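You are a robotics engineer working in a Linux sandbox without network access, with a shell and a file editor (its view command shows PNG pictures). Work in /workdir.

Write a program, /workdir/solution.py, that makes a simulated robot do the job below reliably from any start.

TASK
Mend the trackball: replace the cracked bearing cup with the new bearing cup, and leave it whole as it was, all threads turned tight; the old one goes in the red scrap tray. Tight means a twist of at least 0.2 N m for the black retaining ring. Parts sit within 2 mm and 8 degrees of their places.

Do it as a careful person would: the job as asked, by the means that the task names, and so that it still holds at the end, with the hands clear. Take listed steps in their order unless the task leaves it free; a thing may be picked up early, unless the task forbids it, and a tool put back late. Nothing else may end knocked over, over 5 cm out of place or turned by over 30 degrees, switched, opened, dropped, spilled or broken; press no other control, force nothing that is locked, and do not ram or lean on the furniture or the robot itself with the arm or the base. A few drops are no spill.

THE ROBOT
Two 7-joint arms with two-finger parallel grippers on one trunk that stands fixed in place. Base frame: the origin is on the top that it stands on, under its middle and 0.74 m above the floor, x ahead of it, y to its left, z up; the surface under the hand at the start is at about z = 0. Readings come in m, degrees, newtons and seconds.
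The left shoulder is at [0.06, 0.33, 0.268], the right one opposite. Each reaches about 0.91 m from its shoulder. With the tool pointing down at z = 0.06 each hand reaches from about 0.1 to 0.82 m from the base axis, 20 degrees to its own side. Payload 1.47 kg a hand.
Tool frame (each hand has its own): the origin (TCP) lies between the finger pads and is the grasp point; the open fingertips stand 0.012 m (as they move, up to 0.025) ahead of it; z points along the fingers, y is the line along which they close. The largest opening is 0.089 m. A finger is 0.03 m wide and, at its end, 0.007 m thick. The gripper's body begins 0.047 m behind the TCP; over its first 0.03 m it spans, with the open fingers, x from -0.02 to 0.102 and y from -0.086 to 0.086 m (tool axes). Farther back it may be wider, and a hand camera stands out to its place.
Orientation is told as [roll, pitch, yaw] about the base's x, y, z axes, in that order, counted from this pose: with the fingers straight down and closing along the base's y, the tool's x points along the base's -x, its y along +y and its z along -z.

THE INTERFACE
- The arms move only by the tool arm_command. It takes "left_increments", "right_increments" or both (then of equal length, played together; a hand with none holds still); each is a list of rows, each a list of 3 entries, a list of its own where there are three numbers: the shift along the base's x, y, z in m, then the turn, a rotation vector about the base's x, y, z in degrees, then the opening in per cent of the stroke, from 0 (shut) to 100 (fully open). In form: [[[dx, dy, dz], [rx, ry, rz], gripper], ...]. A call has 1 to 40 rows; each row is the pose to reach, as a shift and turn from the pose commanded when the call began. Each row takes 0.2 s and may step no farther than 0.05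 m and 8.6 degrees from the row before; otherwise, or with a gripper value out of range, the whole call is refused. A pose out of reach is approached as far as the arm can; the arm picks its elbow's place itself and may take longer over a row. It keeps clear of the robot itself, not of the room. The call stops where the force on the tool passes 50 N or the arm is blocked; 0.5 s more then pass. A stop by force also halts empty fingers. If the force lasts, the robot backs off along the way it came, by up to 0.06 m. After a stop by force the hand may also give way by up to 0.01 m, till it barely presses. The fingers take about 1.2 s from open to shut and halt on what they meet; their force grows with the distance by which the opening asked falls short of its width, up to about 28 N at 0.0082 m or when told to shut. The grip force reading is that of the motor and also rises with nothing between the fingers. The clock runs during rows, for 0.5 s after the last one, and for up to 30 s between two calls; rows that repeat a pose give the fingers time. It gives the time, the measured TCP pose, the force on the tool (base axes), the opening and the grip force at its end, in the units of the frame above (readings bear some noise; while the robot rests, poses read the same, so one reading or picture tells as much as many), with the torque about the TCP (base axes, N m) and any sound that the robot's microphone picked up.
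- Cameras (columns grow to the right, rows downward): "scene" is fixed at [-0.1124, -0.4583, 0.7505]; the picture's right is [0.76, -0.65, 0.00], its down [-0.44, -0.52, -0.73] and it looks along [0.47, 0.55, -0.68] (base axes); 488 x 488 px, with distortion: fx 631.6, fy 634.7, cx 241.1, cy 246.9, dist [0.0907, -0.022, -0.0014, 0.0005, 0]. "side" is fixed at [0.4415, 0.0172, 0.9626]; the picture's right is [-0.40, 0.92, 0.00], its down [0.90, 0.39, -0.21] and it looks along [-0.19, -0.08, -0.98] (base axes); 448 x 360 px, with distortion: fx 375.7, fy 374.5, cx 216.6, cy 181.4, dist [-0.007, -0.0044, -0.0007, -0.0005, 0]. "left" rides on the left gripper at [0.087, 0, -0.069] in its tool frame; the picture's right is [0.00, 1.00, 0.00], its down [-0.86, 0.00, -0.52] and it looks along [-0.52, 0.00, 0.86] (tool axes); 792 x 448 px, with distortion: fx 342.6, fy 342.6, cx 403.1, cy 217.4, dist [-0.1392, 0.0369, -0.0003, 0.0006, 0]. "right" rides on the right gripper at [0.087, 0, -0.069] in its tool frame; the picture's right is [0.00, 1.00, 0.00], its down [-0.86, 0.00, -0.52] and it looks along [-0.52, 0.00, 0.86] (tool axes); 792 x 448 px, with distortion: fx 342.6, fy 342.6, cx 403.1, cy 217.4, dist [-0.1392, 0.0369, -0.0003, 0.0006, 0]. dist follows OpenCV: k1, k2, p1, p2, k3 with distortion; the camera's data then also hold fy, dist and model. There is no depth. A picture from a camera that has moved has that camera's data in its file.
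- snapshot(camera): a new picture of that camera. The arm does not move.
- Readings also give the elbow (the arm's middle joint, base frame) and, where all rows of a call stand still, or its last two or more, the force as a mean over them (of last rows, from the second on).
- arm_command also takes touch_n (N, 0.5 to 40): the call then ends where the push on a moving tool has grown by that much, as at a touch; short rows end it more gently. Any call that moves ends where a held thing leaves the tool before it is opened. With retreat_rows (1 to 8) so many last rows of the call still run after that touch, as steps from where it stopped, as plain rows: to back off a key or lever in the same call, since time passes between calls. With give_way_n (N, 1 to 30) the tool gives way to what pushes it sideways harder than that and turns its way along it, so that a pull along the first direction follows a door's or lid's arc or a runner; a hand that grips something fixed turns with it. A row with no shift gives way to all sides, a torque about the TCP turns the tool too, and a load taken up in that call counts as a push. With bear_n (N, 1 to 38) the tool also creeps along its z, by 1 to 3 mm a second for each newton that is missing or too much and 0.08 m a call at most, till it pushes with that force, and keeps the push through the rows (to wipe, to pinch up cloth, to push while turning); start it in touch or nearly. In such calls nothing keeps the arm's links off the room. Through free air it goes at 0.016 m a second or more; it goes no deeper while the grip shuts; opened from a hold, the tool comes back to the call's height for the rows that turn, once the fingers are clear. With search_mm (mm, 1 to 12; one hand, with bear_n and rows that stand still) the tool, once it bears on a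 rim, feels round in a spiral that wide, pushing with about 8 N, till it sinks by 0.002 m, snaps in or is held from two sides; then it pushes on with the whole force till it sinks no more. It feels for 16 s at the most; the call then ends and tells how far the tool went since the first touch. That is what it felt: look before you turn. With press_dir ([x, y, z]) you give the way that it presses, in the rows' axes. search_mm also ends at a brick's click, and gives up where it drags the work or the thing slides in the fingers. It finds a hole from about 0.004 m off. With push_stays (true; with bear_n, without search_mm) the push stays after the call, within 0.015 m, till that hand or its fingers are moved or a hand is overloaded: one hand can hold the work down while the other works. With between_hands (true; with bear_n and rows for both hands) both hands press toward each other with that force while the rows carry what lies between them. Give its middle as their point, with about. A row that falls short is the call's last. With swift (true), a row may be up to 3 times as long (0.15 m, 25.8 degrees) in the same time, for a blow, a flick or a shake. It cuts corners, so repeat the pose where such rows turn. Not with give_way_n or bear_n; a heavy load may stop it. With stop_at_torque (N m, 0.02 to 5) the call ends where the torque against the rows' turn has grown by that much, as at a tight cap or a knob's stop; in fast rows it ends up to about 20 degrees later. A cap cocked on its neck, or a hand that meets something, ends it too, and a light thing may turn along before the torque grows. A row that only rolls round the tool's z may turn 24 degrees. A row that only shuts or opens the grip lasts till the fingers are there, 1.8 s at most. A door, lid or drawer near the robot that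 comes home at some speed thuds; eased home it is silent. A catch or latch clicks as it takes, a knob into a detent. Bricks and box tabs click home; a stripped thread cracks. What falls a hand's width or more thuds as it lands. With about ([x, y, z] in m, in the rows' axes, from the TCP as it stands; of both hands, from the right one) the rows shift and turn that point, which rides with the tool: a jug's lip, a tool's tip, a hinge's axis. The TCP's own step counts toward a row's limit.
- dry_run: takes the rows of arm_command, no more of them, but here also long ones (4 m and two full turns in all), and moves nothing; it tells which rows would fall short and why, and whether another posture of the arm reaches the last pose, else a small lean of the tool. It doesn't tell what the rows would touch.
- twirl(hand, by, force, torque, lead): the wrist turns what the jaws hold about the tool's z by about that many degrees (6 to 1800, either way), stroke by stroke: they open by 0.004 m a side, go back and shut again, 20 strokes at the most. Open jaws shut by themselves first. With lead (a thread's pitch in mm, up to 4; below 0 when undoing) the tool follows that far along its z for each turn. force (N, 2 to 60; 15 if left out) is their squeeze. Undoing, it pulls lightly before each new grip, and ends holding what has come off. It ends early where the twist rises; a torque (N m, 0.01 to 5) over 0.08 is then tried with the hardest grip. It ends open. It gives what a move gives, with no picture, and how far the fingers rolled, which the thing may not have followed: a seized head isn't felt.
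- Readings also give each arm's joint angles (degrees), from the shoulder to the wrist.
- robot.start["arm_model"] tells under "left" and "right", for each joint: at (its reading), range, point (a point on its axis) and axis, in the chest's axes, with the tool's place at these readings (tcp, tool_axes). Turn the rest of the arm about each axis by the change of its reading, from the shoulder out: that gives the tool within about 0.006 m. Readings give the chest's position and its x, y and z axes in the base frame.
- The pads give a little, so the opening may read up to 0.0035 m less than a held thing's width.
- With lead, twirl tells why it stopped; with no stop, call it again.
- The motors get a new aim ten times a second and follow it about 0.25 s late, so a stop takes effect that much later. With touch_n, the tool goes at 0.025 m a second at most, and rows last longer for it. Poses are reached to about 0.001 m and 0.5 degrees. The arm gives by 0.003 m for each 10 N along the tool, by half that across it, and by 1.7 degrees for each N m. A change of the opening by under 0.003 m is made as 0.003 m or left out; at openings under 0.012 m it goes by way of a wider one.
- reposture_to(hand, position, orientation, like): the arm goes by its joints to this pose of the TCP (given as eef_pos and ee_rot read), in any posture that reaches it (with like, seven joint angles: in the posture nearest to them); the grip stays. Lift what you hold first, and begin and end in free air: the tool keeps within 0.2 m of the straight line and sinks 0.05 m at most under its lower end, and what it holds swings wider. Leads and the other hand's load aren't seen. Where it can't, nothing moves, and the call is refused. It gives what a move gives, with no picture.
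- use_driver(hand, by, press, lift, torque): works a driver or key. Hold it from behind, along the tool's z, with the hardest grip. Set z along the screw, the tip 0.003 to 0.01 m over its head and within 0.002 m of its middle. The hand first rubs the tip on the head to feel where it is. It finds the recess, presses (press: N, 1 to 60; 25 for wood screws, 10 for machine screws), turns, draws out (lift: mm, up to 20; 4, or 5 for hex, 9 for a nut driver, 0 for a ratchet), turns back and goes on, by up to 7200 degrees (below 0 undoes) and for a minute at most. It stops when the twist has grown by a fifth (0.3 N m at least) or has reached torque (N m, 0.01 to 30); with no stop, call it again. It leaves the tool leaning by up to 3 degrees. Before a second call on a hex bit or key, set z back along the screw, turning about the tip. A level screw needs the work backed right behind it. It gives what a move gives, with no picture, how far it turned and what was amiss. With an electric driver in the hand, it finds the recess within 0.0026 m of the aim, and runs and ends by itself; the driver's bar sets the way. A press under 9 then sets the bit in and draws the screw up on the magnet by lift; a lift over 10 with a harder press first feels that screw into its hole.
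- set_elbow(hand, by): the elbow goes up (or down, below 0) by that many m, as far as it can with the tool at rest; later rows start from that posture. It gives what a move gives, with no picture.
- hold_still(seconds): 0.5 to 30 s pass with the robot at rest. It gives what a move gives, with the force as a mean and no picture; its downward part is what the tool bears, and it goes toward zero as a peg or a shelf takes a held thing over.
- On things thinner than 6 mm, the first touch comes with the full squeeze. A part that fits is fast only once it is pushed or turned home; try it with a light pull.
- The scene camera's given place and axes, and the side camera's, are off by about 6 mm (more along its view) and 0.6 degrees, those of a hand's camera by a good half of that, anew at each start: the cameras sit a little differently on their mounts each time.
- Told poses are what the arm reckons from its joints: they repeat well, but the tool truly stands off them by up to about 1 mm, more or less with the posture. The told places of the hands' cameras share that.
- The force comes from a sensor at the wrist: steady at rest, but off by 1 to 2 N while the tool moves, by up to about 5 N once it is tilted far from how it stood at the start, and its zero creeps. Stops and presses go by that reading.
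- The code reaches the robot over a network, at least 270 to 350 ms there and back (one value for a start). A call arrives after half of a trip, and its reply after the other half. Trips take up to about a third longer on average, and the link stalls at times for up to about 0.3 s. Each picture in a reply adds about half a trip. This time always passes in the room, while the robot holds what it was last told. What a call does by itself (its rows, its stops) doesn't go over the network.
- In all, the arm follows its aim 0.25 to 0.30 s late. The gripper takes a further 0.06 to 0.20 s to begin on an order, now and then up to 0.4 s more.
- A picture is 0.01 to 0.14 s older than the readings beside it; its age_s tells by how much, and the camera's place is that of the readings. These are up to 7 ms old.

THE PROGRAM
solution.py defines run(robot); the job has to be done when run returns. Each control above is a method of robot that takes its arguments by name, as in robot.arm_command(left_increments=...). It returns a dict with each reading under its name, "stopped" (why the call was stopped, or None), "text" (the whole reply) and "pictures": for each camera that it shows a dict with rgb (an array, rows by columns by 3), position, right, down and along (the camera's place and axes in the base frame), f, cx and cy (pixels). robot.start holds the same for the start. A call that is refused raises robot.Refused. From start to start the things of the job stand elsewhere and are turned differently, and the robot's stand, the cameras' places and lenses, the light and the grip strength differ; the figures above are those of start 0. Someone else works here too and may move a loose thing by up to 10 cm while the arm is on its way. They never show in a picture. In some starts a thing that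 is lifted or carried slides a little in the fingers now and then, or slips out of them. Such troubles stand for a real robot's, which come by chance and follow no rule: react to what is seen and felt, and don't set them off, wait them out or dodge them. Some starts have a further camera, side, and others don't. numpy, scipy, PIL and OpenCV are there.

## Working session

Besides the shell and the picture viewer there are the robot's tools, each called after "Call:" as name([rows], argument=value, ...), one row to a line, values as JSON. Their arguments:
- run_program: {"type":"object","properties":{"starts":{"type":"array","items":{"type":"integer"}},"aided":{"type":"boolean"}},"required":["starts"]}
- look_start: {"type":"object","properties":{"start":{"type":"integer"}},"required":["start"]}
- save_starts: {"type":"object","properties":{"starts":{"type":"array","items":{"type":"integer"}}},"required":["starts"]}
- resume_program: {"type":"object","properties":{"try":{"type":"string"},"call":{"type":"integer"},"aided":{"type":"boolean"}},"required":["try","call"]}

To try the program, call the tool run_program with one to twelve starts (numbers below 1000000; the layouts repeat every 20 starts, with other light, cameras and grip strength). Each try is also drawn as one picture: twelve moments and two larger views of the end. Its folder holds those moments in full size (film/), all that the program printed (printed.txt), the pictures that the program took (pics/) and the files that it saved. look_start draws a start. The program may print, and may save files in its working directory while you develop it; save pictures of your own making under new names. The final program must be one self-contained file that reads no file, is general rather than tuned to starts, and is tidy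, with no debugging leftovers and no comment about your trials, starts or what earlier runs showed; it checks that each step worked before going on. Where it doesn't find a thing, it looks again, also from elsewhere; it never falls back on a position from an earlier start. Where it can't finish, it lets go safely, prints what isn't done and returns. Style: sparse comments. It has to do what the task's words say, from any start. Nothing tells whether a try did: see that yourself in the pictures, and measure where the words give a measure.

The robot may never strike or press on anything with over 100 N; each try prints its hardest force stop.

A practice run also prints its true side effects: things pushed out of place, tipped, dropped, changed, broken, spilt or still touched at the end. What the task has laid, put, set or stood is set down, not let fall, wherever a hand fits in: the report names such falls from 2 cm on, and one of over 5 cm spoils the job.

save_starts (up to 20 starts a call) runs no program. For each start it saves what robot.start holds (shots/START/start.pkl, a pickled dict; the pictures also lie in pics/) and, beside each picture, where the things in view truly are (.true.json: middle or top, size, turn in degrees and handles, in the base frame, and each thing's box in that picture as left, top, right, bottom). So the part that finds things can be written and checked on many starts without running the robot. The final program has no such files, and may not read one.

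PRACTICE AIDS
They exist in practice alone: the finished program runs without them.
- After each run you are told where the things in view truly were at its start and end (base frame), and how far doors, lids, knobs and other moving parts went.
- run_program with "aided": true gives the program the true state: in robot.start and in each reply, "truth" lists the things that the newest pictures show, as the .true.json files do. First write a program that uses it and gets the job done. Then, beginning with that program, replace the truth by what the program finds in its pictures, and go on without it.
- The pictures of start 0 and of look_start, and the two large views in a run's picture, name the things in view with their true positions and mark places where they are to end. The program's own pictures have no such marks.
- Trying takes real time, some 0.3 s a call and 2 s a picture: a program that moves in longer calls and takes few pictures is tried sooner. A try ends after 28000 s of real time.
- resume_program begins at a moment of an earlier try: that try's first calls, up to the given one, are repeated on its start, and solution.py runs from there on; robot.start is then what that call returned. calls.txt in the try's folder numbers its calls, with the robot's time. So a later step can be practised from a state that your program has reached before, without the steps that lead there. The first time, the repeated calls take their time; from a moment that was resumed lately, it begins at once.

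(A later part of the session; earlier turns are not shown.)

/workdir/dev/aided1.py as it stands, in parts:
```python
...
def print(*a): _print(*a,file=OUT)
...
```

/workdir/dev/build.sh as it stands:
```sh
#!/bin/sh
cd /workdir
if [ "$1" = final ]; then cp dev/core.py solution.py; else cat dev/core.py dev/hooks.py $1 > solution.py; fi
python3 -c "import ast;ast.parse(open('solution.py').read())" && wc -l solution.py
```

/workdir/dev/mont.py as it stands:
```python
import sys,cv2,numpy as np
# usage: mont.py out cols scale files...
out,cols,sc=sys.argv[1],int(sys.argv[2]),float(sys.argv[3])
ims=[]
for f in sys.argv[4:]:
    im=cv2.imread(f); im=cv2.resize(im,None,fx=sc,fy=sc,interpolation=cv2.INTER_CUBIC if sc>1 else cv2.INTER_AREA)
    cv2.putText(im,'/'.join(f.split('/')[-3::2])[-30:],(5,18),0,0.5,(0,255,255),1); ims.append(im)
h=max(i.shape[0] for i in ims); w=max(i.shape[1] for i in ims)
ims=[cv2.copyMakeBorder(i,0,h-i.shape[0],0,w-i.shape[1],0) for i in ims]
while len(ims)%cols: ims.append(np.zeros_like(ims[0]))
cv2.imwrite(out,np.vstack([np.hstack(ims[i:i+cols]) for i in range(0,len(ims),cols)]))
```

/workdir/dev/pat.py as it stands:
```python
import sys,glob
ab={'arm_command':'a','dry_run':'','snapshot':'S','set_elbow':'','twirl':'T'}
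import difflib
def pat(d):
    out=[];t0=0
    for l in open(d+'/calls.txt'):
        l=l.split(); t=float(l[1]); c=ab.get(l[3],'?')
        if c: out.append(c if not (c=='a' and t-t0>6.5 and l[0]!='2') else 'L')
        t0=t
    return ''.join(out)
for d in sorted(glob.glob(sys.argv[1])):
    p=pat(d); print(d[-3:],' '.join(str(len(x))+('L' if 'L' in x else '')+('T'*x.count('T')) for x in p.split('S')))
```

View /tmp/ends.png

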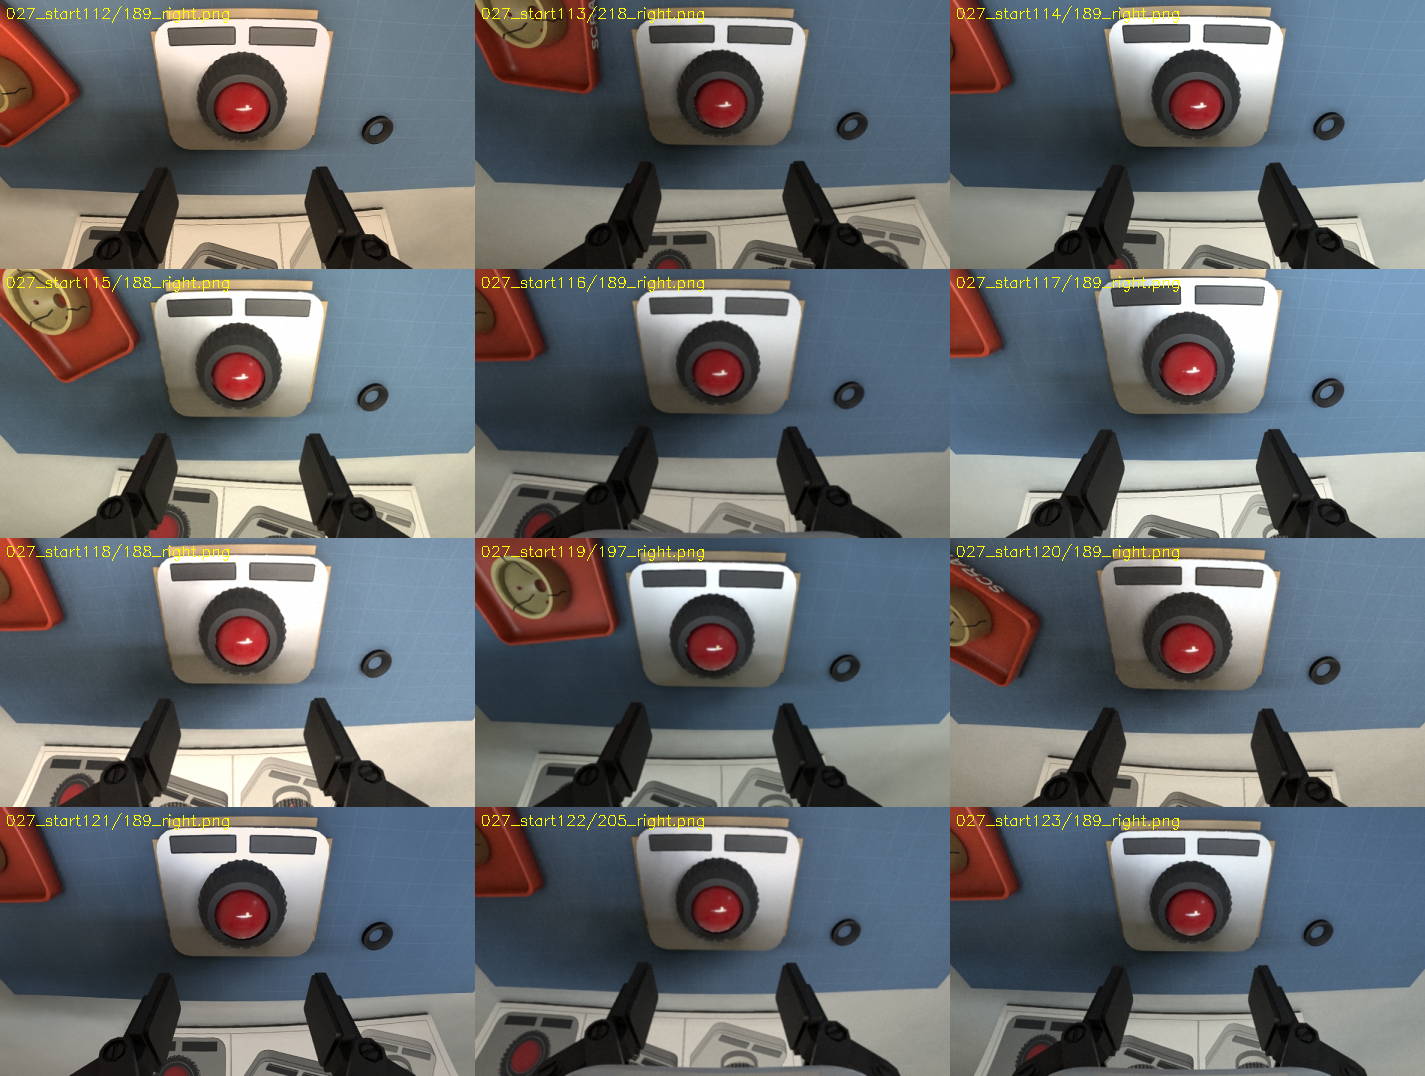

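```bash
cd /workdir && P=runs/027_start113/pics; Q=runs/027_start122/pics; python3 dev/mont.py /tmp/m113.png 3 0.62 $P/038_right.png $P/113_right.png $P/117_right.png $P/141_right.png $P/144_right.png $P/147_right.png $Q/117_right.png $Q/128_right.png $Q/132_right.png; sed -n 96,126p runs/027_start113/calls.txt | tr '\n' ';'; echo; sed -n 96,112p runs/027_start122/calls.txt | tr '\n' ';'
```

```text
96 174.6 s dry_run;97 176.4 s arm_command;98 176.8 s snapshot;99 177.7 s dry_run;100 179.2 s arm_command;101 181.2 s arm_command;102 183.1 s arm_command;103 184.9 s arm_command;104 185.2 s dry_run;105 187.3 s arm_command;106 188.6 s arm_command;107 190.2 s arm_command;108 193.1 s arm_command;109 194.9 s arm_command;110 197.1 s arm_command;111 197.4 s dry_run;112 199.7 s arm_command;113 201.1 s arm_command;114 202.8 s arm_command;115 204.5 s arm_command;116 205.9 s arm_command;117 206.2 s dry_run;118 207.5 s arm_command;119 207.8 s snapshot;120 208.7 s dry_run;121 210.7 s arm_command;122 211.0 s snapshot;123 211.7 s dry_run;124 213.6 s arm_command;125 213.9 s snapshot;126 214.7 s dry_run;
96 177.6 s dry_run;97 179.8 s arm_command;98 180.2 s snapshot;99 181.1 s dry_run;100 182.5 s arm_command;101 184.6 s arm_command;102 186.7 s arm_command;103 189.0 s arm_command;104 190.5 s arm_command;105 191.9 s arm_command;106 192.3 s dry_run;107 194.6 s arm_command;108 194.9 s snapshot;109 195.6 s dry_run;110 197.8 s arm_command;111 198.2 s snapshot;112 199.2 s dry_run;
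```

View /tmp/m113.png

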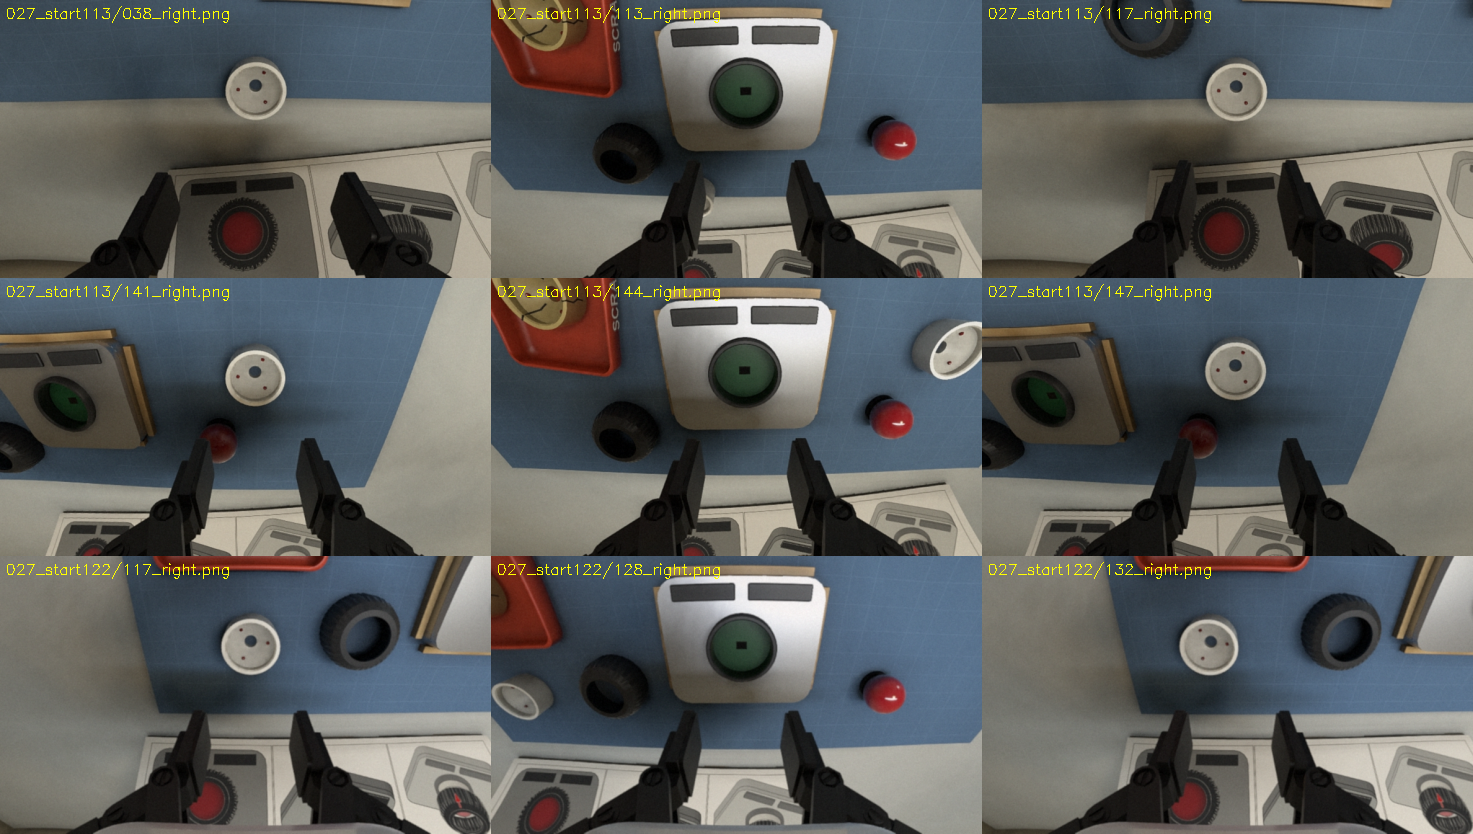

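```bash
cd /workdir && md5sum solution.py dev/core.py && cat > solution.py <<'E'
def run(robot):
    print(' | '.join(l for l in robot.start['text'].split('\n') if not l.startswith(('left_', 'chest', 'left '))))
E
```

```text
911d7b2aaa4ef2d9ea70ba4f02d69a05  solution.py
911d7b2aaa4ef2d9ea70ba4f02d69a05  dev/core.py
```

Call:
resume_program(try="027_start122", call=103, aided=true)

```text
start 122: the program ran to its end; ended at 189 s after 0 calls; force stops 0; side effects: tb cup is still touched; picture: runs/028_start122/film.png
truly, at the start (base frame, m): new bearing cup middle [0.344, -0.148, 0.021], turned -146.0 degrees; red ball middle [0.295, 0.05, 0.049], turned -90.0 degrees; black retaining ring middle [0.295, 0.05, 0.043], turned -90.0 degrees; cracked bearing cup middle [0.295, 0.05, 0.035], turned -90.0 degrees; scrap tray top [0.25, -0.155, 0.014], turned -90.0 degrees; trackball housing middle [0.295, 0.05, 0.024], turned -90.0 degrees; blue kit board middle [0.305, 0.05, 0.009], turned -90.0 degrees; leaflet middle [0.555, -0.057, 0.133], turned -90.0 degrees; red scrap tray middle [0.25, -0.155, 0.019], turned -90.0 degrees
truly, at the end (base frame, m): new bearing cup middle [0.344, -0.168, 0.025], turned -149.0 degrees; red ball middle [0.335, 0.175, 0.029], turned -90.0 degrees; black retaining ring middle [0.334, -0.064, 0.023], turned 90.0 degrees; cracked bearing cup middle [0.248, -0.155, 0.025], turned -90.0 degrees; scrap tray top [0.25, -0.155, 0.014], turned -90.0 degrees; red scrap tray middle [0.25, -0.155, 0.019], turned -90.0 degrees; trackball housing middle [0.295, 0.05, 0.024], turned -90.0 degrees; blue kit board middle [0.305, 0.05, 0.009], turned -90.0 degrees; leaflet middle [0.555, -0.057, 0.133], turned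 -90.0 degrees; second keyboard half middle [0.248, 0.687, 0.021], turned -90.0 degrees
time_s: 189.0 | right_eef_pos: [0.3435, -0.1482, 0.0523] | right_ee_rot: [-0.8, -0.2, 0.3] | right_contact_force: [-0.2, 0.4, 0.3] | right_mean force: [-0.04, 0.27, 0.3] | right_moment: [-0.01, -0.03, -0.01] | right_width: 0.0505 | right_grip_force: 0.2 | right_joint angles: [17.4, -4.4, 15.9, 155.8, 0.8, 28.7, -147.7] | right_elbow: [0.0819, -0.3079, 0.564] | right joints allow a turn about the tool's z of: [330.0, -20.0]
```

Call:
resume_program(try="027_start113", call=107, aided=true)

```text
start 113: the program ran to its end; ended at 190 s after 0 calls; force stops 0; side effects: tb cup is still touched; picture: runs/029_start113/film.png
truly, at the start (base frame, m): new bearing cup middle [0.408, -0.003, 0.021], turned -86.0 degrees; red ball middle [0.295, 0.05, 0.049], turned -90.0 degrees; black retaining ring middle [0.295, 0.05, 0.043], turned -90.0 degrees; scrap tray top [0.237, -0.081, 0.014], turned 170.0 degrees; leaflet middle [0.573, 0.127, 0.133], turned -84.0 degrees; trackball housing middle [0.295, 0.05, 0.024], turned -90.0 degrees; blue kit board middle [0.305, 0.05, 0.009], turned -90.0 degrees; red scrap tray middle [0.237, -0.081, 0.019], turned 170.0 degrees
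truly, at the end (base frame, m): new bearing cup middle [0.296, 0.051, 0.045], turned -89.0 degrees; red ball middle [0.335, 0.175, 0.029], turned -89.0 degrees; black retaining ring middle [0.356, -0.06, 0.023], turned 84.0 degrees; cracked bearing cup middle [0.238, -0.082, 0.025], turned -89.0 degrees; scrap tray top [0.237, -0.081, 0.014], turned 170.0 degrees; trackball housing middle [0.295, 0.05, 0.024], turned -89.0 degrees; blue kit board middle [0.305, 0.05, 0.009], turned -90.0 degrees; red scrap tray middle [0.237, -0.081, 0.019], turned 170.0 degrees; leaflet middle [0.573, 0.127, 0.133], turned -84.0 degrees
time_s: 190.2 | right_eef_pos: [0.2956, 0.0507, 0.0732] | right_ee_rot: [0.0, 0.0, -3.8] | right_contact_force: [-0.6, -0.9, 1.0] | right_moment: [0.01, -0.03, -0.01] | right_width: 0.0415 | right_grip_force: 27.4 | right_joint angles: [31.8, 11.5, 26.3, 132.6, -8.4, 37.4, -111.8] | right_elbow: [0.1371, -0.255, 0.5459] | right joints allow a turn about the tool's z of: [290.0, -100.0] | stopped in row 1 (right hand): the force on the tool changed by as much as was asked; the commanded pose now lies on the row's line, as far along as the tool got
```

Call:
resume_program(try="027_start113", call=109, aided=true)

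```text
start 113: the program ran to its end; ended at 195 s after 0 calls; force stops 0; side effects: tb cup is still touched; picture: runs/030_start113/film.png
truly, at the start (base frame, m): new bearing cup middle [0.408, -0.003, 0.021], turned -86.0 degrees; red ball middle [0.295, 0.05, 0.049], turned -90.0 degrees; black retaining ring middle [0.295, 0.05, 0.043], turned -90.0 degrees; scrap tray top [0.237, -0.081, 0.014], turned 170.0 degrees; leaflet middle [0.573, 0.127, 0.133], turned -84.0 degrees; trackball housing middle [0.295, 0.05, 0.024], turned -90.0 degrees; blue kit board middle [0.305, 0.05, 0.009], turned -90.0 degrees; red scrap tray middle [0.237, -0.081, 0.019], turned 170.0 degrees
truly, at the end (base frame, m): new bearing cup middle [0.294, 0.05, 0.04], turned -88.0 degrees; red ball middle [0.335, 0.175, 0.029], turned -89.0 degrees; black retaining ring middle [0.356, -0.06, 0.023], turned 84.0 degrees; cracked bearing cup middle [0.238, -0.082, 0.025], turned -89.0 degrees; scrap tray top [0.237, -0.081, 0.014], turned 170.0 degrees; trackball housing middle [0.295, 0.05, 0.024], turned -89.0 degrees; blue kit board middle [0.305, 0.05, 0.009], turned -90.0 degrees; red scrap tray middle [0.237, -0.081, 0.019], turned 170.0 degrees; leaflet middle [0.573, 0.127, 0.133], turned -84.0 degrees; second keyboard half middle [0.248, 0.687, 0.021], turned -90.0 degrees
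time_s: 194.9 | right_eef_pos: [0.2917, 0.0499, 0.0673] | right_ee_rot: [0.1, -0.1, -3.7] | right_contact_force: [-1.4, -2.4, 5.4] | right_mean force: [-1.38, -2.35, 5.34] | right_moment: [-0.01, 0.07, -0.02] | right_width: 0.042 | right_grip_force: 26.8 | right_joint angles: [32.0, 11.8, 26.4, 133.5, -9.0, 36.0, -111.1] | right_elbow: [0.138, -0.2541, 0.5452] | right joints allow a turn about the tool's z of: [300.0, -100.0]
```

```bash
cd /workdir && dev/build.sh final && md5sum solution.py dev/core.py
```

```text
795 solution.py
911d7b2aaa4ef2d9ea70ba4f02d69a05  solution.py
911d7b2aaa4ef2d9ea70ba4f02d69a05  dev/core.py
```

```bash
cd /workdir && cat > solution.py <<'E'
def run(robot):
    print(' | '.join(l for l in robot.start['text'].split('\n') if not l.startswith(('left_', 'chest', 'left '))))
E
```

```text
(no output)
```

Call:
resume_program(try="027_start122", call=100, aided=true)

```text
start 122: the program ran to its end; ended at 183 s after 0 calls; force stops 0; side effects: none; picture: runs/031_start122/film.png
truly, at the start (base frame, m): new bearing cup middle [0.344, -0.148, 0.021], turned -146.0 degrees; red ball middle [0.295, 0.05, 0.049], turned -90.0 degrees; black retaining ring middle [0.295, 0.05, 0.043], turned -90.0 degrees; cracked bearing cup middle [0.295, 0.05, 0.035], turned -90.0 degrees; scrap tray top [0.25, -0.155, 0.014], turned -90.0 degrees; trackball housing middle [0.295, 0.05, 0.024], turned -90.0 degrees; blue kit board middle [0.305, 0.05, 0.009], turned -90.0 degrees; leaflet middle [0.555, -0.057, 0.133], turned -90.0 degrees; red scrap tray middle [0.25, -0.155, 0.019], turned -90.0 degrees
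truly, at the end (base frame, m): new bearing cup middle [0.343, -0.178, 0.021], turned -149.0 degrees; red ball middle [0.335, 0.175, 0.029], turned -90.0 degrees; black retaining ring middle [0.334, -0.064, 0.023], turned 90.0 degrees; cracked bearing cup middle [0.248, -0.155, 0.025], turned -90.0 degrees; scrap tray top [0.25, -0.155, 0.014], turned -90.0 degrees; red scrap tray middle [0.25, -0.155, 0.019], turned -90.0 degrees; trackball housing middle [0.295, 0.05, 0.024], turned -90.0 degrees; blue kit board middle [0.305, 0.05, 0.009], turned -90.0 degrees; leaflet middle [0.555, -0.057, 0.133], turned -90.0 degrees; second keyboard half middle [0.248, 0.687, 0.021], turned -90.0 degrees
time_s: 182.5 | right_eef_pos: [0.3424, -0.1481, 0.0735] | right_ee_rot: [0.1, 0.0, 0.0] | right_contact_force: [-0.1, 0.1, 0.2] | right_moment: [0.0, -0.01, -0.01] | right_width: 0.0499 | right_grip_force: 0.1 | right_joint angles: [18.0, -8.8, 15.4, 155.6, 4.4, 32.9, -150.5] | right_elbow: [0.0609, -0.315, 0.5649] | right joints allow a turn about the tool's z of: [360.0, -20.0]
```

Call:
resume_program(try="027_start122", call=102, aided=true)

```text
start 122: the program ran to its end; ended at 187 s after 0 calls; force stops 0; side effects: tb cup is still touched; picture: runs/032_start122/film.png
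truly, at the start (base frame, m): new bearing cup middle [0.344, -0.148, 0.021], turned -146.0 degrees; red ball middle [0.295, 0.05, 0.049], turned -90.0 degrees; black retaining ring middle [0.295, 0.05, 0.043], turned -90.0 degrees; cracked bearing cup middle [0.295, 0.05, 0.035], turned -90.0 degrees; scrap tray top [0.25, -0.155, 0.014], turned -90.0 degrees; trackball housing middle [0.295, 0.05, 0.024], turned -90.0 degrees; blue kit board middle [0.305, 0.05, 0.009], turned -90.0 degrees; leaflet middle [0.555, -0.057, 0.133], turned -90.0 degrees; red scrap tray middle [0.25, -0.155, 0.019], turned -90.0 degrees
truly, at the end (base frame, m): new bearing cup middle [0.344, -0.164, 0.021], turned -149.0 degrees; red ball middle [0.335, 0.175, 0.029], turned -90.0 degrees; black retaining ring middle [0.334, -0.064, 0.023], turned 90.0 degrees; cracked bearing cup middle [0.248, -0.155, 0.025], turned -90.0 degrees; scrap tray top [0.25, -0.155, 0.014], turned -90.0 degrees; red scrap tray middle [0.25, -0.155, 0.019], turned -90.0 degrees; trackball housing middle [0.295, 0.05, 0.024], turned -90.0 degrees; blue kit board middle [0.305, 0.05, 0.009], turned -90.0 degrees; leaflet middle [0.555, -0.057, 0.133], turned -90.0 degrees; second keyboard half middle [0.248, 0.687, 0.021], turned -90.0 degrees
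time_s: 186.7 | right_eef_pos: [0.3437, -0.1484, 0.0518] | right_ee_rot: [-0.6, -0.2, 0.2] | right_contact_force: [-1.7, -3.8, 10.4] | right_mean force: [-0.75, -4.0, 8.09] | right_moment: [-0.2, 0.03, -0.03] | right_width: 0.0104 | right_grip_force: 28.7 | right_joint angles: [17.4, -4.3, 15.8, 155.9, 1.2, 28.4, -148.1] | right_elbow: [0.0829, -0.3079, 0.564] | right joints allow a turn about the tool's z of: [360.0, -20.0]
```

```bash
cd /workdir && dev/build.sh final && md5sum solution.py dev/core.py runs/027_start122/solution.py
```

```text
795 solution.py
911d7b2aaa4ef2d9ea70ba4f02d69a05  solution.py
911d7b2aaa4ef2d9ea70ba4f02d69a05  dev/core.py
911d7b2aaa4ef2d9ea70ba4f02d69a05  runs/027_start122/solution.py
```

Call:
run_program(starts=[124,125,126,127,128,129,130,131], aided=false)

```text
start 124: the program ran to its end; ended at 368 s after 184 calls; force stops 0; side effects: none; picture: runs/033_start124/film.png
truly, at the start (base frame, m): new bearing cup middle [0.285, -0.059, 0.021], turned -90.0 degrees; red ball middle [0.245, 0.15, 0.049], turned -90.0 degrees; black retaining ring middle [0.245, 0.15, 0.043], turned -90.0 degrees; scrap tray top [0.2, -0.055, 0.014], turned -90.0 degrees; leaflet middle [0.537, 0.117, 0.133], turned -96.0 degrees; red scrap tray middle [0.2, -0.055, 0.019], turned -90.0 degrees; trackball housing middle [0.245, 0.15, 0.024], turned -90.0 degrees; blue kit board middle [0.255, 0.15, 0.009], turned -90.0 degrees
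truly, at the end (base frame, m): new bearing cup middle [0.245, 0.15, 0.035], turned -92.0 degrees; red ball middle [0.245, 0.15, 0.049], turned -90.0 degrees; black retaining ring middle [0.245, 0.15, 0.043], turned -92.0 degrees; cracked bearing cup middle [0.201, -0.055, 0.025], turned -89.0 degrees; scrap tray top [0.2, -0.055, 0.014], turned -90.0 degrees; red scrap tray middle [0.2, -0.055, 0.019], turned -90.0 degrees; trackball housing middle [0.245, 0.15, 0.024], turned -91.0 degrees; blue kit board middle [0.255, 0.15, 0.009], turned -90.0 degrees; leaflet middle [0.537, 0.117, 0.133], turned -96.0 degrees
The trackball is mended.

start 125: the program ran to its end; ended at 338 s after 182 calls; force stops 0; side effects: none; picture: runs/033_start125/film.png
truly, at the start (base frame, m): new bearing cup middle [0.302, -0.06, 0.021], turned -46.0 degrees; red ball middle [0.245, 0.1, 0.049], turned -90.0 degrees; black retaining ring middle [0.245, 0.1, 0.043], turned -90.0 degrees; scrap tray top [0.2, -0.105, 0.014], turned -90.0 degrees; leaflet middle [0.558, 0.002, 0.133], turned -89.0 degrees; red scrap tray middle [0.2, -0.105, 0.019], turned -90.0 degrees; trackball housing middle [0.245, 0.1, 0.024], turned -90.0 degrees; blue kit board middle [0.255, 0.1, 0.009], turned -90.0 degrees
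truly, at the end (base frame, m): new bearing cup middle [0.245, 0.101, 0.035], turned -92.0 degrees; red ball middle [0.245, 0.101, 0.049], turned -90.0 degrees; black retaining ring middle [0.245, 0.1, 0.043], turned -92.0 degrees; cracked bearing cup middle [0.2, -0.104, 0.025], turned -89.0 degrees; scrap tray top [0.2, -0.105, 0.014], turned -90.0 degrees; trackball housing middle [0.245, 0.1, 0.024], turned -91.0 degrees; blue kit board middle [0.255, 0.1, 0.009], turned -90.0 degrees; red scrap tray middle [0.2, -0.105, 0.019], turned -90.0 degrees; leaflet middle [0.558, 0.002, 0.133], turned -89.0 degrees; second keyboard half middle [0.198, 0.737, 0.021], turned -90.0 degrees
The trackball is mended.

start 126: the program ran to its end; ended at 431 s after 199 calls; force stops 0; side effects: none; picture: runs/033_start126/film.png
truly, at the start (base frame, m): new bearing cup middle [0.428, -0.028, 0.018], turned -179.0 degrees; red ball middle [0.295, 0.05, 0.049], turned -90.0 degrees; black retaining ring middle [0.295, 0.05, 0.043], turned -90.0 degrees; cracked bearing cup middle [0.295, 0.05, 0.035], turned -90.0 degrees; scrap tray top [0.269, -0.093, 0.014], turned -52.0 degrees; leaflet middle [0.587, -0.051, 0.133], turned -89.0 degrees; red scrap tray middle [0.269, -0.093, 0.019], turned -52.0 degrees; trackball housing middle [0.295, 0.05, 0.024], turned -90.0 degrees; blue kit board middle [0.305, 0.05, 0.009], turned -90.0 degrees
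truly, at the end (base frame, m): new bearing cup middle [0.295, 0.05, 0.035], turned 149.0 degrees; red ball middle [0.295, 0.05, 0.049], turned -90.0 degrees; black retaining ring middle [0.295, 0.05, 0.043], turned -63.0 degrees; cracked bearing cup middle [0.27, -0.093, 0.025], turned -89.0 degrees; scrap tray top [0.269, -0.093, 0.014], turned -52.0 degrees; trackball housing middle [0.295, 0.05, 0.024], turned -91.0 degrees; blue kit board middle [0.305, 0.05, 0.009], turned -90.0 degrees; red scrap tray middle [0.269, -0.093, 0.019], turned -52.0 degrees; leaflet middle [0.587, -0.051, 0.133], turned -89.0 degrees; second keyboard half middle [0.248, 0.687, 0.021], turned -90.0 degrees
The trackball is mended.

start 127: the program ran to its end; ended at 343 s after 185 calls; force stops 0; side effects: none; picture: runs/033_start127/film.png
truly, at the start (base frame, m): new bearing cup middle [0.314, -0.121, 0.021], turned 137.0 degrees; red ball middle [0.245, 0.0, 0.049], turned -90.0 degrees; black retaining ring middle [0.245, 0.0, 0.043], turned -90.0 degrees; scrap tray top [0.2, -0.205, 0.014], turned -90.0 degrees; leaflet middle [0.517, -0.035, 0.133], turned -84.0 degrees; red scrap tray middle [0.2, -0.205, 0.019], turned -90.0 degrees; trackball housing middle [0.245, 0.0, 0.024], turned -90.0 degrees; blue kit board middle [0.255, 0.0, 0.009], turned -90.0 degrees
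truly, at the end (base frame, m): new bearing cup middle [0.245, 0.0, 0.035], turned 149.0 degrees; red ball middle [0.245, 0.0, 0.049], turned -92.0 degrees; black retaining ring middle [0.245, 0.0, 0.043], turned -92.0 degrees; cracked bearing cup middle [0.212, -0.185, 0.025], turned -90.0 degrees; scrap tray top [0.2, -0.205, 0.014], turned -90.0 degrees; trackball housing middle [0.245, 0.0, 0.024], turned -91.0 degrees; blue kit board middle [0.255, 0.0, 0.009], turned -90.0 degrees; leaflet middle [0.517, -0.035, 0.133], turned -84.0 degrees; red scrap tray middle [0.2, -0.205, 0.019], turned -90.0 degrees; second keyboard half middle [0.198, 0.637, 0.021], turned -90.0 degrees
The trackball is mended.

start 128: the program ran to its end; ended at 324 s after 173 calls; force stops 0; side effects: none; picture: runs/033_start128/film.png
truly, at the start (base frame, m): new bearing cup middle [0.308, -0.086, 0.021], turned -21.0 degrees; red ball middle [0.245, 0.1, 0.049], turned -90.0 degrees; black retaining ring middle [0.245, 0.1, 0.043], turned -90.0 degrees; scrap tray top [0.194, -0.05, 0.014], turned -62.0 degrees; leaflet middle [0.53, 0.054, 0.133], turned -87.0 degrees; red scrap tray middle [0.194, -0.05, 0.019], turned -62.0 degrees; trackball housing middle [0.245, 0.1, 0.024], turned -90.0 degrees; blue kit board middle [0.255, 0.1, 0.009], turned -90.0 degrees
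truly, at the end (base frame, m): new bearing cup middle [0.245, 0.1, 0.035], turned -91.0 degrees; red ball middle [0.245, 0.1, 0.049], turned -90.0 degrees; black retaining ring middle [0.245, 0.1, 0.043], turned -92.0 degrees; cracked bearing cup middle [0.196, -0.05, 0.025], turned -89.0 degrees; scrap tray top [0.194, -0.05, 0.014], turned -62.0 degrees; trackball housing middle [0.245, 0.1, 0.024], turned -91.0 degrees; red scrap tray middle [0.194, -0.05, 0.019], turned -62.0 degrees; blue kit board middle [0.255, 0.1, 0.009], turned -90.0 degrees; leaflet middle [0.53, 0.054, 0.133], turned -87.0 degrees; second keyboard half middle [0.198, 0.737, 0.021], turned -90.0 degrees
The trackball is mended.

start 129: the program ran to its end; ended at 320 s after 170 calls; force stops 0; side effects: none; picture: runs/033_start129/film.png
truly, at the start (base frame, m): new bearing cup middle [0.385, -0.058, 0.021], turned -106.0 degrees; red ball middle [0.295, 0.05, 0.049], turned -90.0 degrees; black retaining ring middle [0.295, 0.05, 0.043], turned -90.0 degrees; scrap tray top [0.25, -0.082, 0.014], turned -167.0 degrees; leaflet middle [0.598, 0.07, 0.133], turned -91.0 degrees; trackball housing middle [0.295, 0.05, 0.024], turned -90.0 degrees; blue kit board middle [0.305, 0.05, 0.009], turned -90.0 degrees; red scrap tray middle [0.25, -0.082, 0.019], turned -167.0 degrees
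truly, at the end (base frame, m): new bearing cup middle [0.294, 0.05, 0.035], turned -91.0 degrees; red ball middle [0.294, 0.05, 0.049], turned -90.0 degrees; black retaining ring middle [0.295, 0.05, 0.043], turned -92.0 degrees; cracked bearing cup middle [0.249, -0.083, 0.025], turned -90.0 degrees; scrap tray top [0.25, -0.082, 0.014], turned -167.0 degrees; trackball housing middle [0.295, 0.05, 0.024], turned -91.0 degrees; blue kit board middle [0.305, 0.05, 0.009], turned -90.0 degrees; red scrap tray middle [0.25, -0.082, 0.019], turned -167.0 degrees; leaflet middle [0.598, 0.07, 0.133], turned -91.0 degrees; second keyboard half middle [0.248, 0.687, 0.021], turned -90.0 degrees
The trackball is mended.

start 130: the program ran to its end; ended at 350 s after 185 calls; force stops 0; side effects: none; picture: runs/033_start130/film.png
truly, at the start (base frame, m): new bearing cup middle [0.321, -0.019, 0.021], turned -53.0 degrees; red ball middle [0.245, 0.2, 0.049], turned -90.0 degrees; black retaining ring middle [0.245, 0.2, 0.043], turned -90.0 degrees; scrap tray top [0.2, -0.005, 0.014], turned -90.0 degrees; leaflet middle [0.54, 0.223, 0.133], turned -91.0 degrees; red scrap tray middle [0.2, -0.005, 0.019], turned -90.0 degrees; trackball housing middle [0.245, 0.2, 0.024], turned -90.0 degrees; blue kit board middle [0.255, 0.2, 0.009], turned -90.0 degrees
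truly, at the end (base frame, m): new bearing cup middle [0.245, 0.2, 0.035], turned -92.0 degrees; red ball middle [0.245, 0.2, 0.049], turned -91.0 degrees; black retaining ring middle [0.245, 0.2, 0.043], turned -4.0 degrees; cracked bearing cup middle [0.201, -0.005, 0.025], turned -89.0 degrees; scrap tray top [0.2, -0.005, 0.014], turned -90.0 degrees; red scrap tray middle [0.2, -0.005, 0.019], turned -90.0 degrees; trackball housing middle [0.245, 0.2, 0.024], turned -91.0 degrees; blue kit board middle [0.255, 0.2, 0.009], turned -90.0 degrees; leaflet middle [0.54, 0.223, 0.133], turned -91.0 degrees
The trackball is mended.

start 131: the program ran to its end; ended at 334 s after 173 calls; force stops 0; side effects: none; picture: runs/033_start131/film.png
truly, at the start (base frame, m): new bearing cup middle [0.29, -0.025, 0.021], turned -117.0 degrees; red ball middle [0.245, 0.15, 0.049], turned -90.0 degrees; black retaining ring middle [0.245, 0.15, 0.043], turned -90.0 degrees; scrap tray top [0.2, -0.055, 0.014], turned -90.0 degrees; leaflet middle [0.527, 0.152, 0.133], turned -79.0 degrees; red scrap tray middle [0.2, -0.055, 0.019], turned -90.0 degrees; trackball housing middle [0.245, 0.15, 0.024], turned -90.0 degrees; blue kit board middle [0.255, 0.15, 0.009], turned -90.0 degrees
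truly, at the end (base frame, m): new bearing cup middle [0.244, 0.15, 0.035], turned -92.0 degrees; red ball middle [0.244, 0.15, 0.049], turned -93.0 degrees; black retaining ring middle [0.245, 0.15, 0.043], turned -62.0 degrees; cracked bearing cup middle [0.201, -0.054, 0.025], turned -89.0 degrees; scrap tray top [0.2, -0.055, 0.014], turned -90.0 degrees; red scrap tray middle [0.2, -0.055, 0.019], turned -90.0 degrees; trackball housing middle [0.245, 0.15, 0.024], turned -91.0 degrees; blue kit board middle [0.255, 0.15, 0.009], turned -90.0 degrees; leaflet middle [0.527, 0.152, 0.133], turned -79.0 degrees
The trackball is mended.
```

```bash
cd /workdir && python3 dev/pat.py 'runs/033_*'; for s in 124 125 127 130; do ls runs/033_start$s/pics/*right.png | xargs -n1 basename | sed 's/_right.png//' | tr '\n' ' '; echo; done; md5sum solution.py runs/033_start130/solution.py
```

```text
124 5 1 1 1 1 1 1 1 1 1 1 1 1 1 12T 1 7 3 1 1 10 1 1 1 11 1 10 1 12 8T 1 1 2
125 5 1 1 1 1 1 1 1 1 1 12T 1 7 3 1 1 10 1 1 1 6 1 11 1 10 1 12 8T 1 1 2
126 5 1 1 1 1 1 1 1 1 1 1 1 1 1 12T 1 7 3 1 1 10 1 1 1 10 1 11 1 10 1 12 8T 1 1 2
127 5 1 1 1 1 1 1 1 1 1 12T 1 7 3 1 1 10 1 1 1 6 1 1 11 1 10 1 12 8T 1 1 2
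128 5 1 1 1 1 1 1 1 1 1 12T 1 7 3 1 1 10 1 1 1 11 1 10 1 12 8T 1 1 2
129 4 1 1 1 1 1 1 1 1 1 12T 1 7 3 1 1 10 1 1 1 12 1 10 1 12 8T 1 1 2
130 5 1 1 1 1 1 2 2 1 1 12T 1 7 3 2 1 10 1 1 1 12 1 10 1 1 12 8T 1 1 2
131 5 1 1 1 1 1 1 1 1 1 12T 1 7 3 1 1 10 1 1 1 13 1 10 1 12 8T 1 1 2
000 008 012 016 020 024 027 031 034 038 042 045 050 054 058 079 083 094 100 103 106 122 125 129 132 149 152 167 171 190 202 205 208 
000 008 012 016 020 024 027 031 034 038 042 063 066 078 084 087 091 107 110 114 117 127 130 147 151 166 169 188 201 204 207 
000 009 012 016 020 024 027 031 035 039 042 063 066 078 084 087 091 107 110 114 117 127 130 134 151 154 169 173 191 204 207 210 
000 008 012 016 020 024 027 033 040 044 048 069 072 084 090 097 100 116 120 124 127 145 148 164 168 172 190 203 207 210 
911d7b2aaa4ef2d9ea70ba4f02d69a05  solution.py
911d7b2aaa4ef2d9ea70ba4f02d69a05  runs/033_start130/solution.py
```

```bash
cd /workdir && A=runs/033_start124/pics; B=runs/033_start125/pics; C=runs/033_start127/pics; D=runs/033_start130/pics; python3 dev/mont.py /tmp/m33.png 4 0.48 $A/034_right.png $A/038_right.png $A/042_right.png $A/045_right.png $B/117_right.png $B/127_right.png $B/130_right.png $A/054_right.png $C/117_right.png $C/127_right.png $C/130_right.png $C/134_right.png $D/069_right.png $D/164_right.png $D/168_right.png $D/172_right.png
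```

```text
(no output)
```

View /tmp/m33.png

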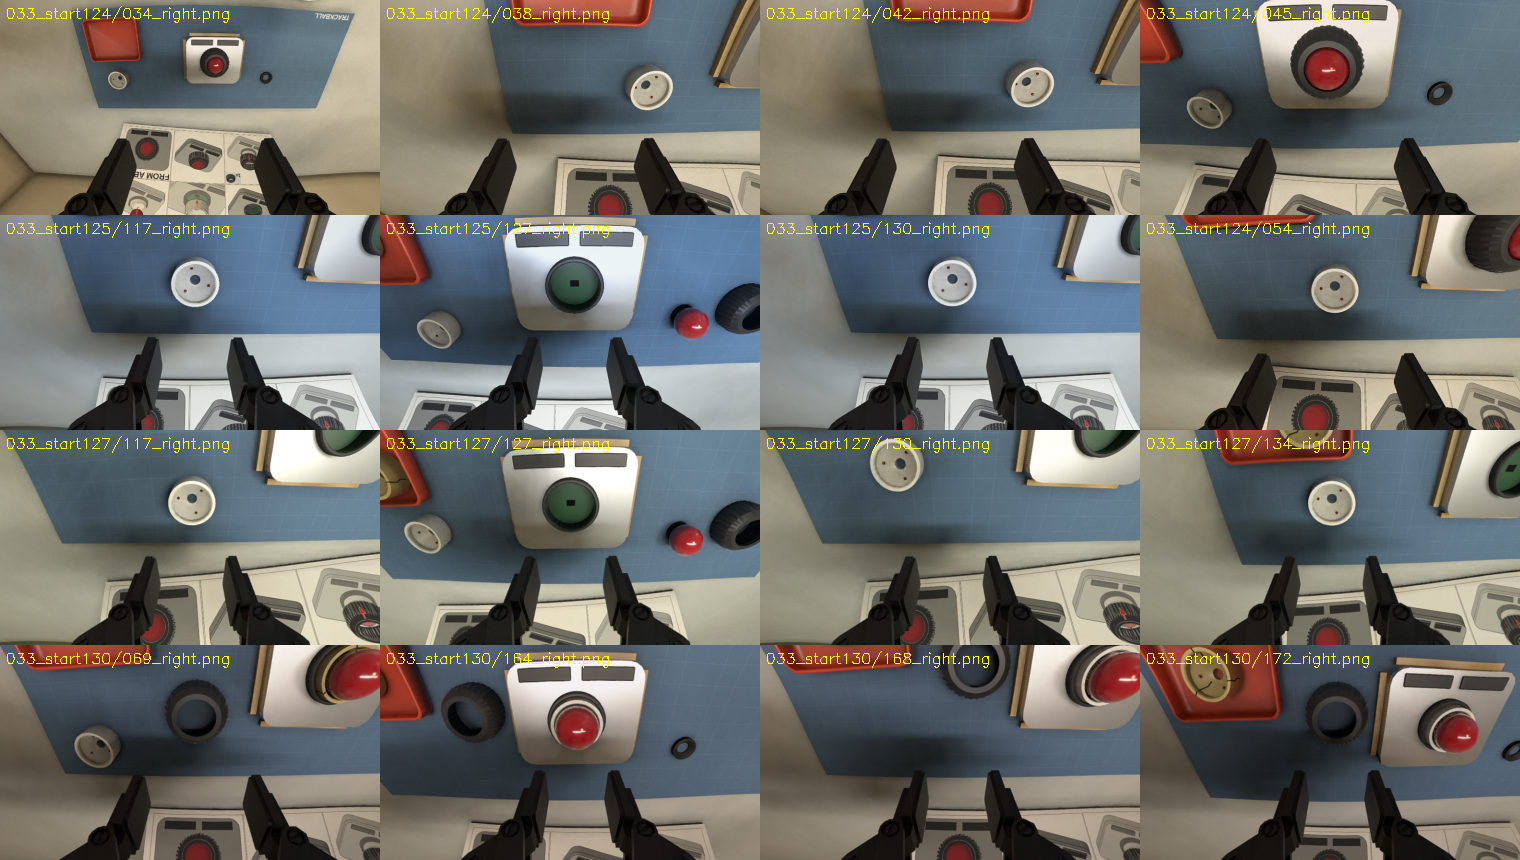

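```bash
cd /workdir && sed -n 97,110p runs/033_start125/calls.txt | tr '\n' ';'; echo; sed -n 97,110p runs/033_start127/calls.txt | tr '\n' ';'; cat > solution.py <<'E'
def run(robot):
    print(' | '.join(l for l in robot.start['text'].split('\n') if not l.startswith(('left_', 'chest', 'left '))))
E
```

```text
97 180.8 s arm_command;98 181.2 s snapshot;99 182.2 s dry_run;100 183.7 s arm_command;101 185.8 s arm_command;102 187.5 s arm_command;103 189.0 s arm_command;104 191.1 s arm_command;105 191.5 s dry_run;106 193.5 s arm_command;107 193.9 s snapshot;108 194.6 s dry_run;109 196.7 s arm_command;110 197.0 s snapshot;
97 179.3 s arm_command;98 179.6 s snapshot;99 180.7 s dry_run;100 182.2 s arm_command;101 184.2 s arm_command;102 186.3 s arm_command;103 188.6 s arm_command;104 190.3 s arm_command;105 190.7 s dry_run;106 192.5 s arm_command;107 192.8 s snapshot;108 193.4 s dry_run;109 195.3 s arm_command;110 195.7 s snapshot;
```

Call:
resume_program(try="033_start125", call=102, aided=true)

```text
start 125: the program ran to its end; ended at 188 s after 0 calls; force stops 0; side effects: tb cup is still touched; picture: runs/034_start125/film.png
truly, at the start (base frame, m): new bearing cup middle [0.302, -0.06, 0.021], turned -46.0 degrees; red ball middle [0.245, 0.1, 0.049], turned -90.0 degrees; black retaining ring middle [0.245, 0.1, 0.043], turned -90.0 degrees; scrap tray top [0.2, -0.105, 0.014], turned -90.0 degrees; leaflet middle [0.558, 0.002, 0.133], turned -89.0 degrees; red scrap tray middle [0.2, -0.105, 0.019], turned -90.0 degrees; trackball housing middle [0.245, 0.1, 0.024], turned -90.0 degrees; blue kit board middle [0.255, 0.1, 0.009], turned -90.0 degrees
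truly, at the end (base frame, m): new bearing cup middle [0.302, -0.06, 0.021], turned -45.0 degrees; red ball middle [0.285, 0.225, 0.029], turned -88.0 degrees; black retaining ring middle [0.272, 0.295, 0.023], turned 90.0 degrees; cracked bearing cup middle [0.2, -0.104, 0.025], turned -89.0 degrees; scrap tray top [0.2, -0.105, 0.014], turned -90.0 degrees; red scrap tray middle [0.2, -0.105, 0.019], turned -90.0 degrees; trackball housing middle [0.245, 0.1, 0.024], turned -89.0 degrees; blue kit board middle [0.255, 0.1, 0.009], turned -90.0 degrees; leaflet middle [0.558, 0.002, 0.133], turned -89.0 degrees; second keyboard half middle [0.198, 0.737, 0.021], turned -90.0 degrees
time_s: 187.5 | right_eef_pos: [0.3017, -0.0594, 0.0485] | right_ee_rot: [-0.1, -0.1, 0.0] | right_contact_force: [0.0, -0.5, 0.4] | right_mean force: [0.15, -0.39, 0.39] | right_moment: [0.06, -0.02, 0.0] | right_width: 0.0404 | right_grip_force: 28.0 | right_joint angles: [21.5, 0.9, 26.7, 151.0, -1.1, 28.2, -130.9] | right_elbow: [0.0989, -0.2891, 0.56] | right joints allow a turn about the tool's z of: [300.0, -40.0]
```

Call:
resume_program(try="033_start127", call=102, aided=true)

```text
start 127: the program ran to its end; ended at 186 s after 0 calls; force stops 0; side effects: none; picture: runs/035_start127/film.png
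truly, at the start (base frame, m): new bearing cup middle [0.314, -0.121, 0.021], turned 137.0 degrees; red ball middle [0.245, 0.0, 0.049], turned -90.0 degrees; black retaining ring middle [0.245, 0.0, 0.043], turned -90.0 degrees; scrap tray top [0.2, -0.205, 0.014], turned -90.0 degrees; leaflet middle [0.517, -0.035, 0.133], turned -84.0 degrees; red scrap tray middle [0.2, -0.205, 0.019], turned -90.0 degrees; trackball housing middle [0.245, 0.0, 0.024], turned -90.0 degrees; blue kit board middle [0.255, 0.0, 0.009], turned -90.0 degrees
truly, at the end (base frame, m): new bearing cup middle [0.28, -0.167, 0.021], turned 140.0 degrees; red ball middle [0.285, 0.125, 0.029], turned -90.0 degrees; black retaining ring middle [0.273, 0.195, 0.023], turned 90.0 degrees; cracked bearing cup middle [0.212, -0.185, 0.025], turned -90.0 degrees; scrap tray top [0.2, -0.205, 0.014], turned -90.0 degrees; blue kit board middle [0.255, 0.0, 0.009], turned -90.0 degrees; trackball housing middle [0.245, 0.0, 0.024], turned -89.0 degrees; red scrap tray middle [0.2, -0.205, 0.019], turned -90.0 degrees; leaflet middle [0.517, -0.035, 0.133], turned -84.0 degrees; second keyboard half middle [0.198, 0.637, 0.021], turned -90.0 degrees
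time_s: 186.3 | right_eef_pos: [0.3144, -0.1213, 0.0475] | right_ee_rot: [0.1, 0.1, 0.2] | right_contact_force: [0.2, -0.5, 0.0] | right_mean force: [0.17, -0.38, -0.06] | right_moment: [0.07, 0.02, 0.0] | right_width: 0.0 | right_grip_force: 23.1 | right_joint angles: [38.7, -4.6, 0.7, 157.6, 0.4, 27.1, -141.2] | right_elbow: [0.0821, -0.3119, 0.564] | right joints allow a turn about the tool's z of: [320.0, -30.0]
```

```bash
cd /workdir && dev/build.sh final && md5sum solution.py runs/033_start125/solution.py
```

```text
795 solution.py
911d7b2aaa4ef2d9ea70ba4f02d69a05  solution.py
911d7b2aaa4ef2d9ea70ba4f02d69a05  runs/033_start125/solution.py
```

```bash
cd /workdir && cat > solution.py <<'E'
def run(robot):
    print(' | '.join(l for l in robot.start['text'].split('\n') if not l.startswith(('left_', 'chest', 'left '))))
E
```

```text
(no output)
```

Call:
resume_program(try="033_start125", call=103, aided=true)

```text
start 125: the program ran to its end; ended at 190 s after 0 calls; force stops 0; side effects: tb cup is still touched; picture: runs/036_start125/film.png
truly, at the start (base frame, m): new bearing cup middle [0.302, -0.06, 0.021], turned -46.0 degrees; red ball middle [0.245, 0.1, 0.049], turned -90.0 degrees; black retaining ring middle [0.245, 0.1, 0.043], turned -90.0 degrees; scrap tray top [0.2, -0.105, 0.014], turned -90.0 degrees; leaflet middle [0.558, 0.002, 0.133], turned -89.0 degrees; red scrap tray middle [0.2, -0.105, 0.019], turned -90.0 degrees; trackball housing middle [0.245, 0.1, 0.024], turned -90.0 degrees; blue kit board middle [0.255, 0.1, 0.009], turned -90.0 degrees
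truly, at the end (base frame, m): new bearing cup middle [0.302, -0.06, 0.07], turned -45.0 degrees; red ball middle [0.285, 0.225, 0.029], turned -88.0 degrees; black retaining ring middle [0.272, 0.295, 0.023], turned 90.0 degrees; cracked bearing cup middle [0.2, -0.104, 0.025], turned -89.0 degrees; scrap tray top [0.2, -0.105, 0.014], turned -90.0 degrees; red scrap tray middle [0.2, -0.105, 0.019], turned -90.0 degrees; trackball housing middle [0.245, 0.1, 0.024], turned -89.0 degrees; blue kit board middle [0.255, 0.1, 0.009], turned -90.0 degrees; leaflet middle [0.558, 0.002, 0.133], turned -89.0 degrees; second keyboard half middle [0.198, 0.737, 0.021], turned -90.0 degrees
time_s: 189.4 | right_eef_pos: [0.3017, -0.0597, 0.0977] | right_ee_rot: [-0.1, -0.1, 0.0] | right_contact_force: [0.2, -0.2, 0.2] | right_moment: [0.03, 0.01, 0.0] | right_width: 0.0404 | right_grip_force: 27.9 | right_joint angles: [22.5, -8.4, 26.2, 149.2, 5.8, 38.5, -136.1] | right_elbow: [0.0549, -0.3071, 0.565] | right joints allow a turn about the tool's z of: [350.0, -40.0]
```

```bash
cd /workdir && dev/build.sh final && md5sum solution.py runs/033_start125/solution.py && grep -n "#" solution.py
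```

```text
795 solution.py
911d7b2aaa4ef2d9ea70ba4f02d69a05  solution.py
911d7b2aaa4ef2d9ea70ba4f02d69a05  runs/033_start125/solution.py
15:NEAREST = 0.21  # to a shoulder
22:CARRY, OVER_BALL = 0.060, 0.080  # the underside of a carried part
25:THREAD_START = 0.0038  # the ring on its thread, over its tight height
29:# A round part is known by the arcs of its outline: radius, height over its middle, the side
30:# that shows, and how (brightness, red, blue) rise from outside to inside.
43:# The colour along the arc must lie between low and high.
50:# seated: height of the middle in the trackball; grip: height of the TCP over the middle.
346:        # Each move ends with a scatter of its own, so the aim follows the readings only in part.
412:    # Seeing
435:        # The leaflet stands just beyond the board: go there only for a part that is really seen.
522:    # Handling
569:            # A ring that only lies on its thread gives no sign of coming off, so it is started first.
685:    # The steps
```

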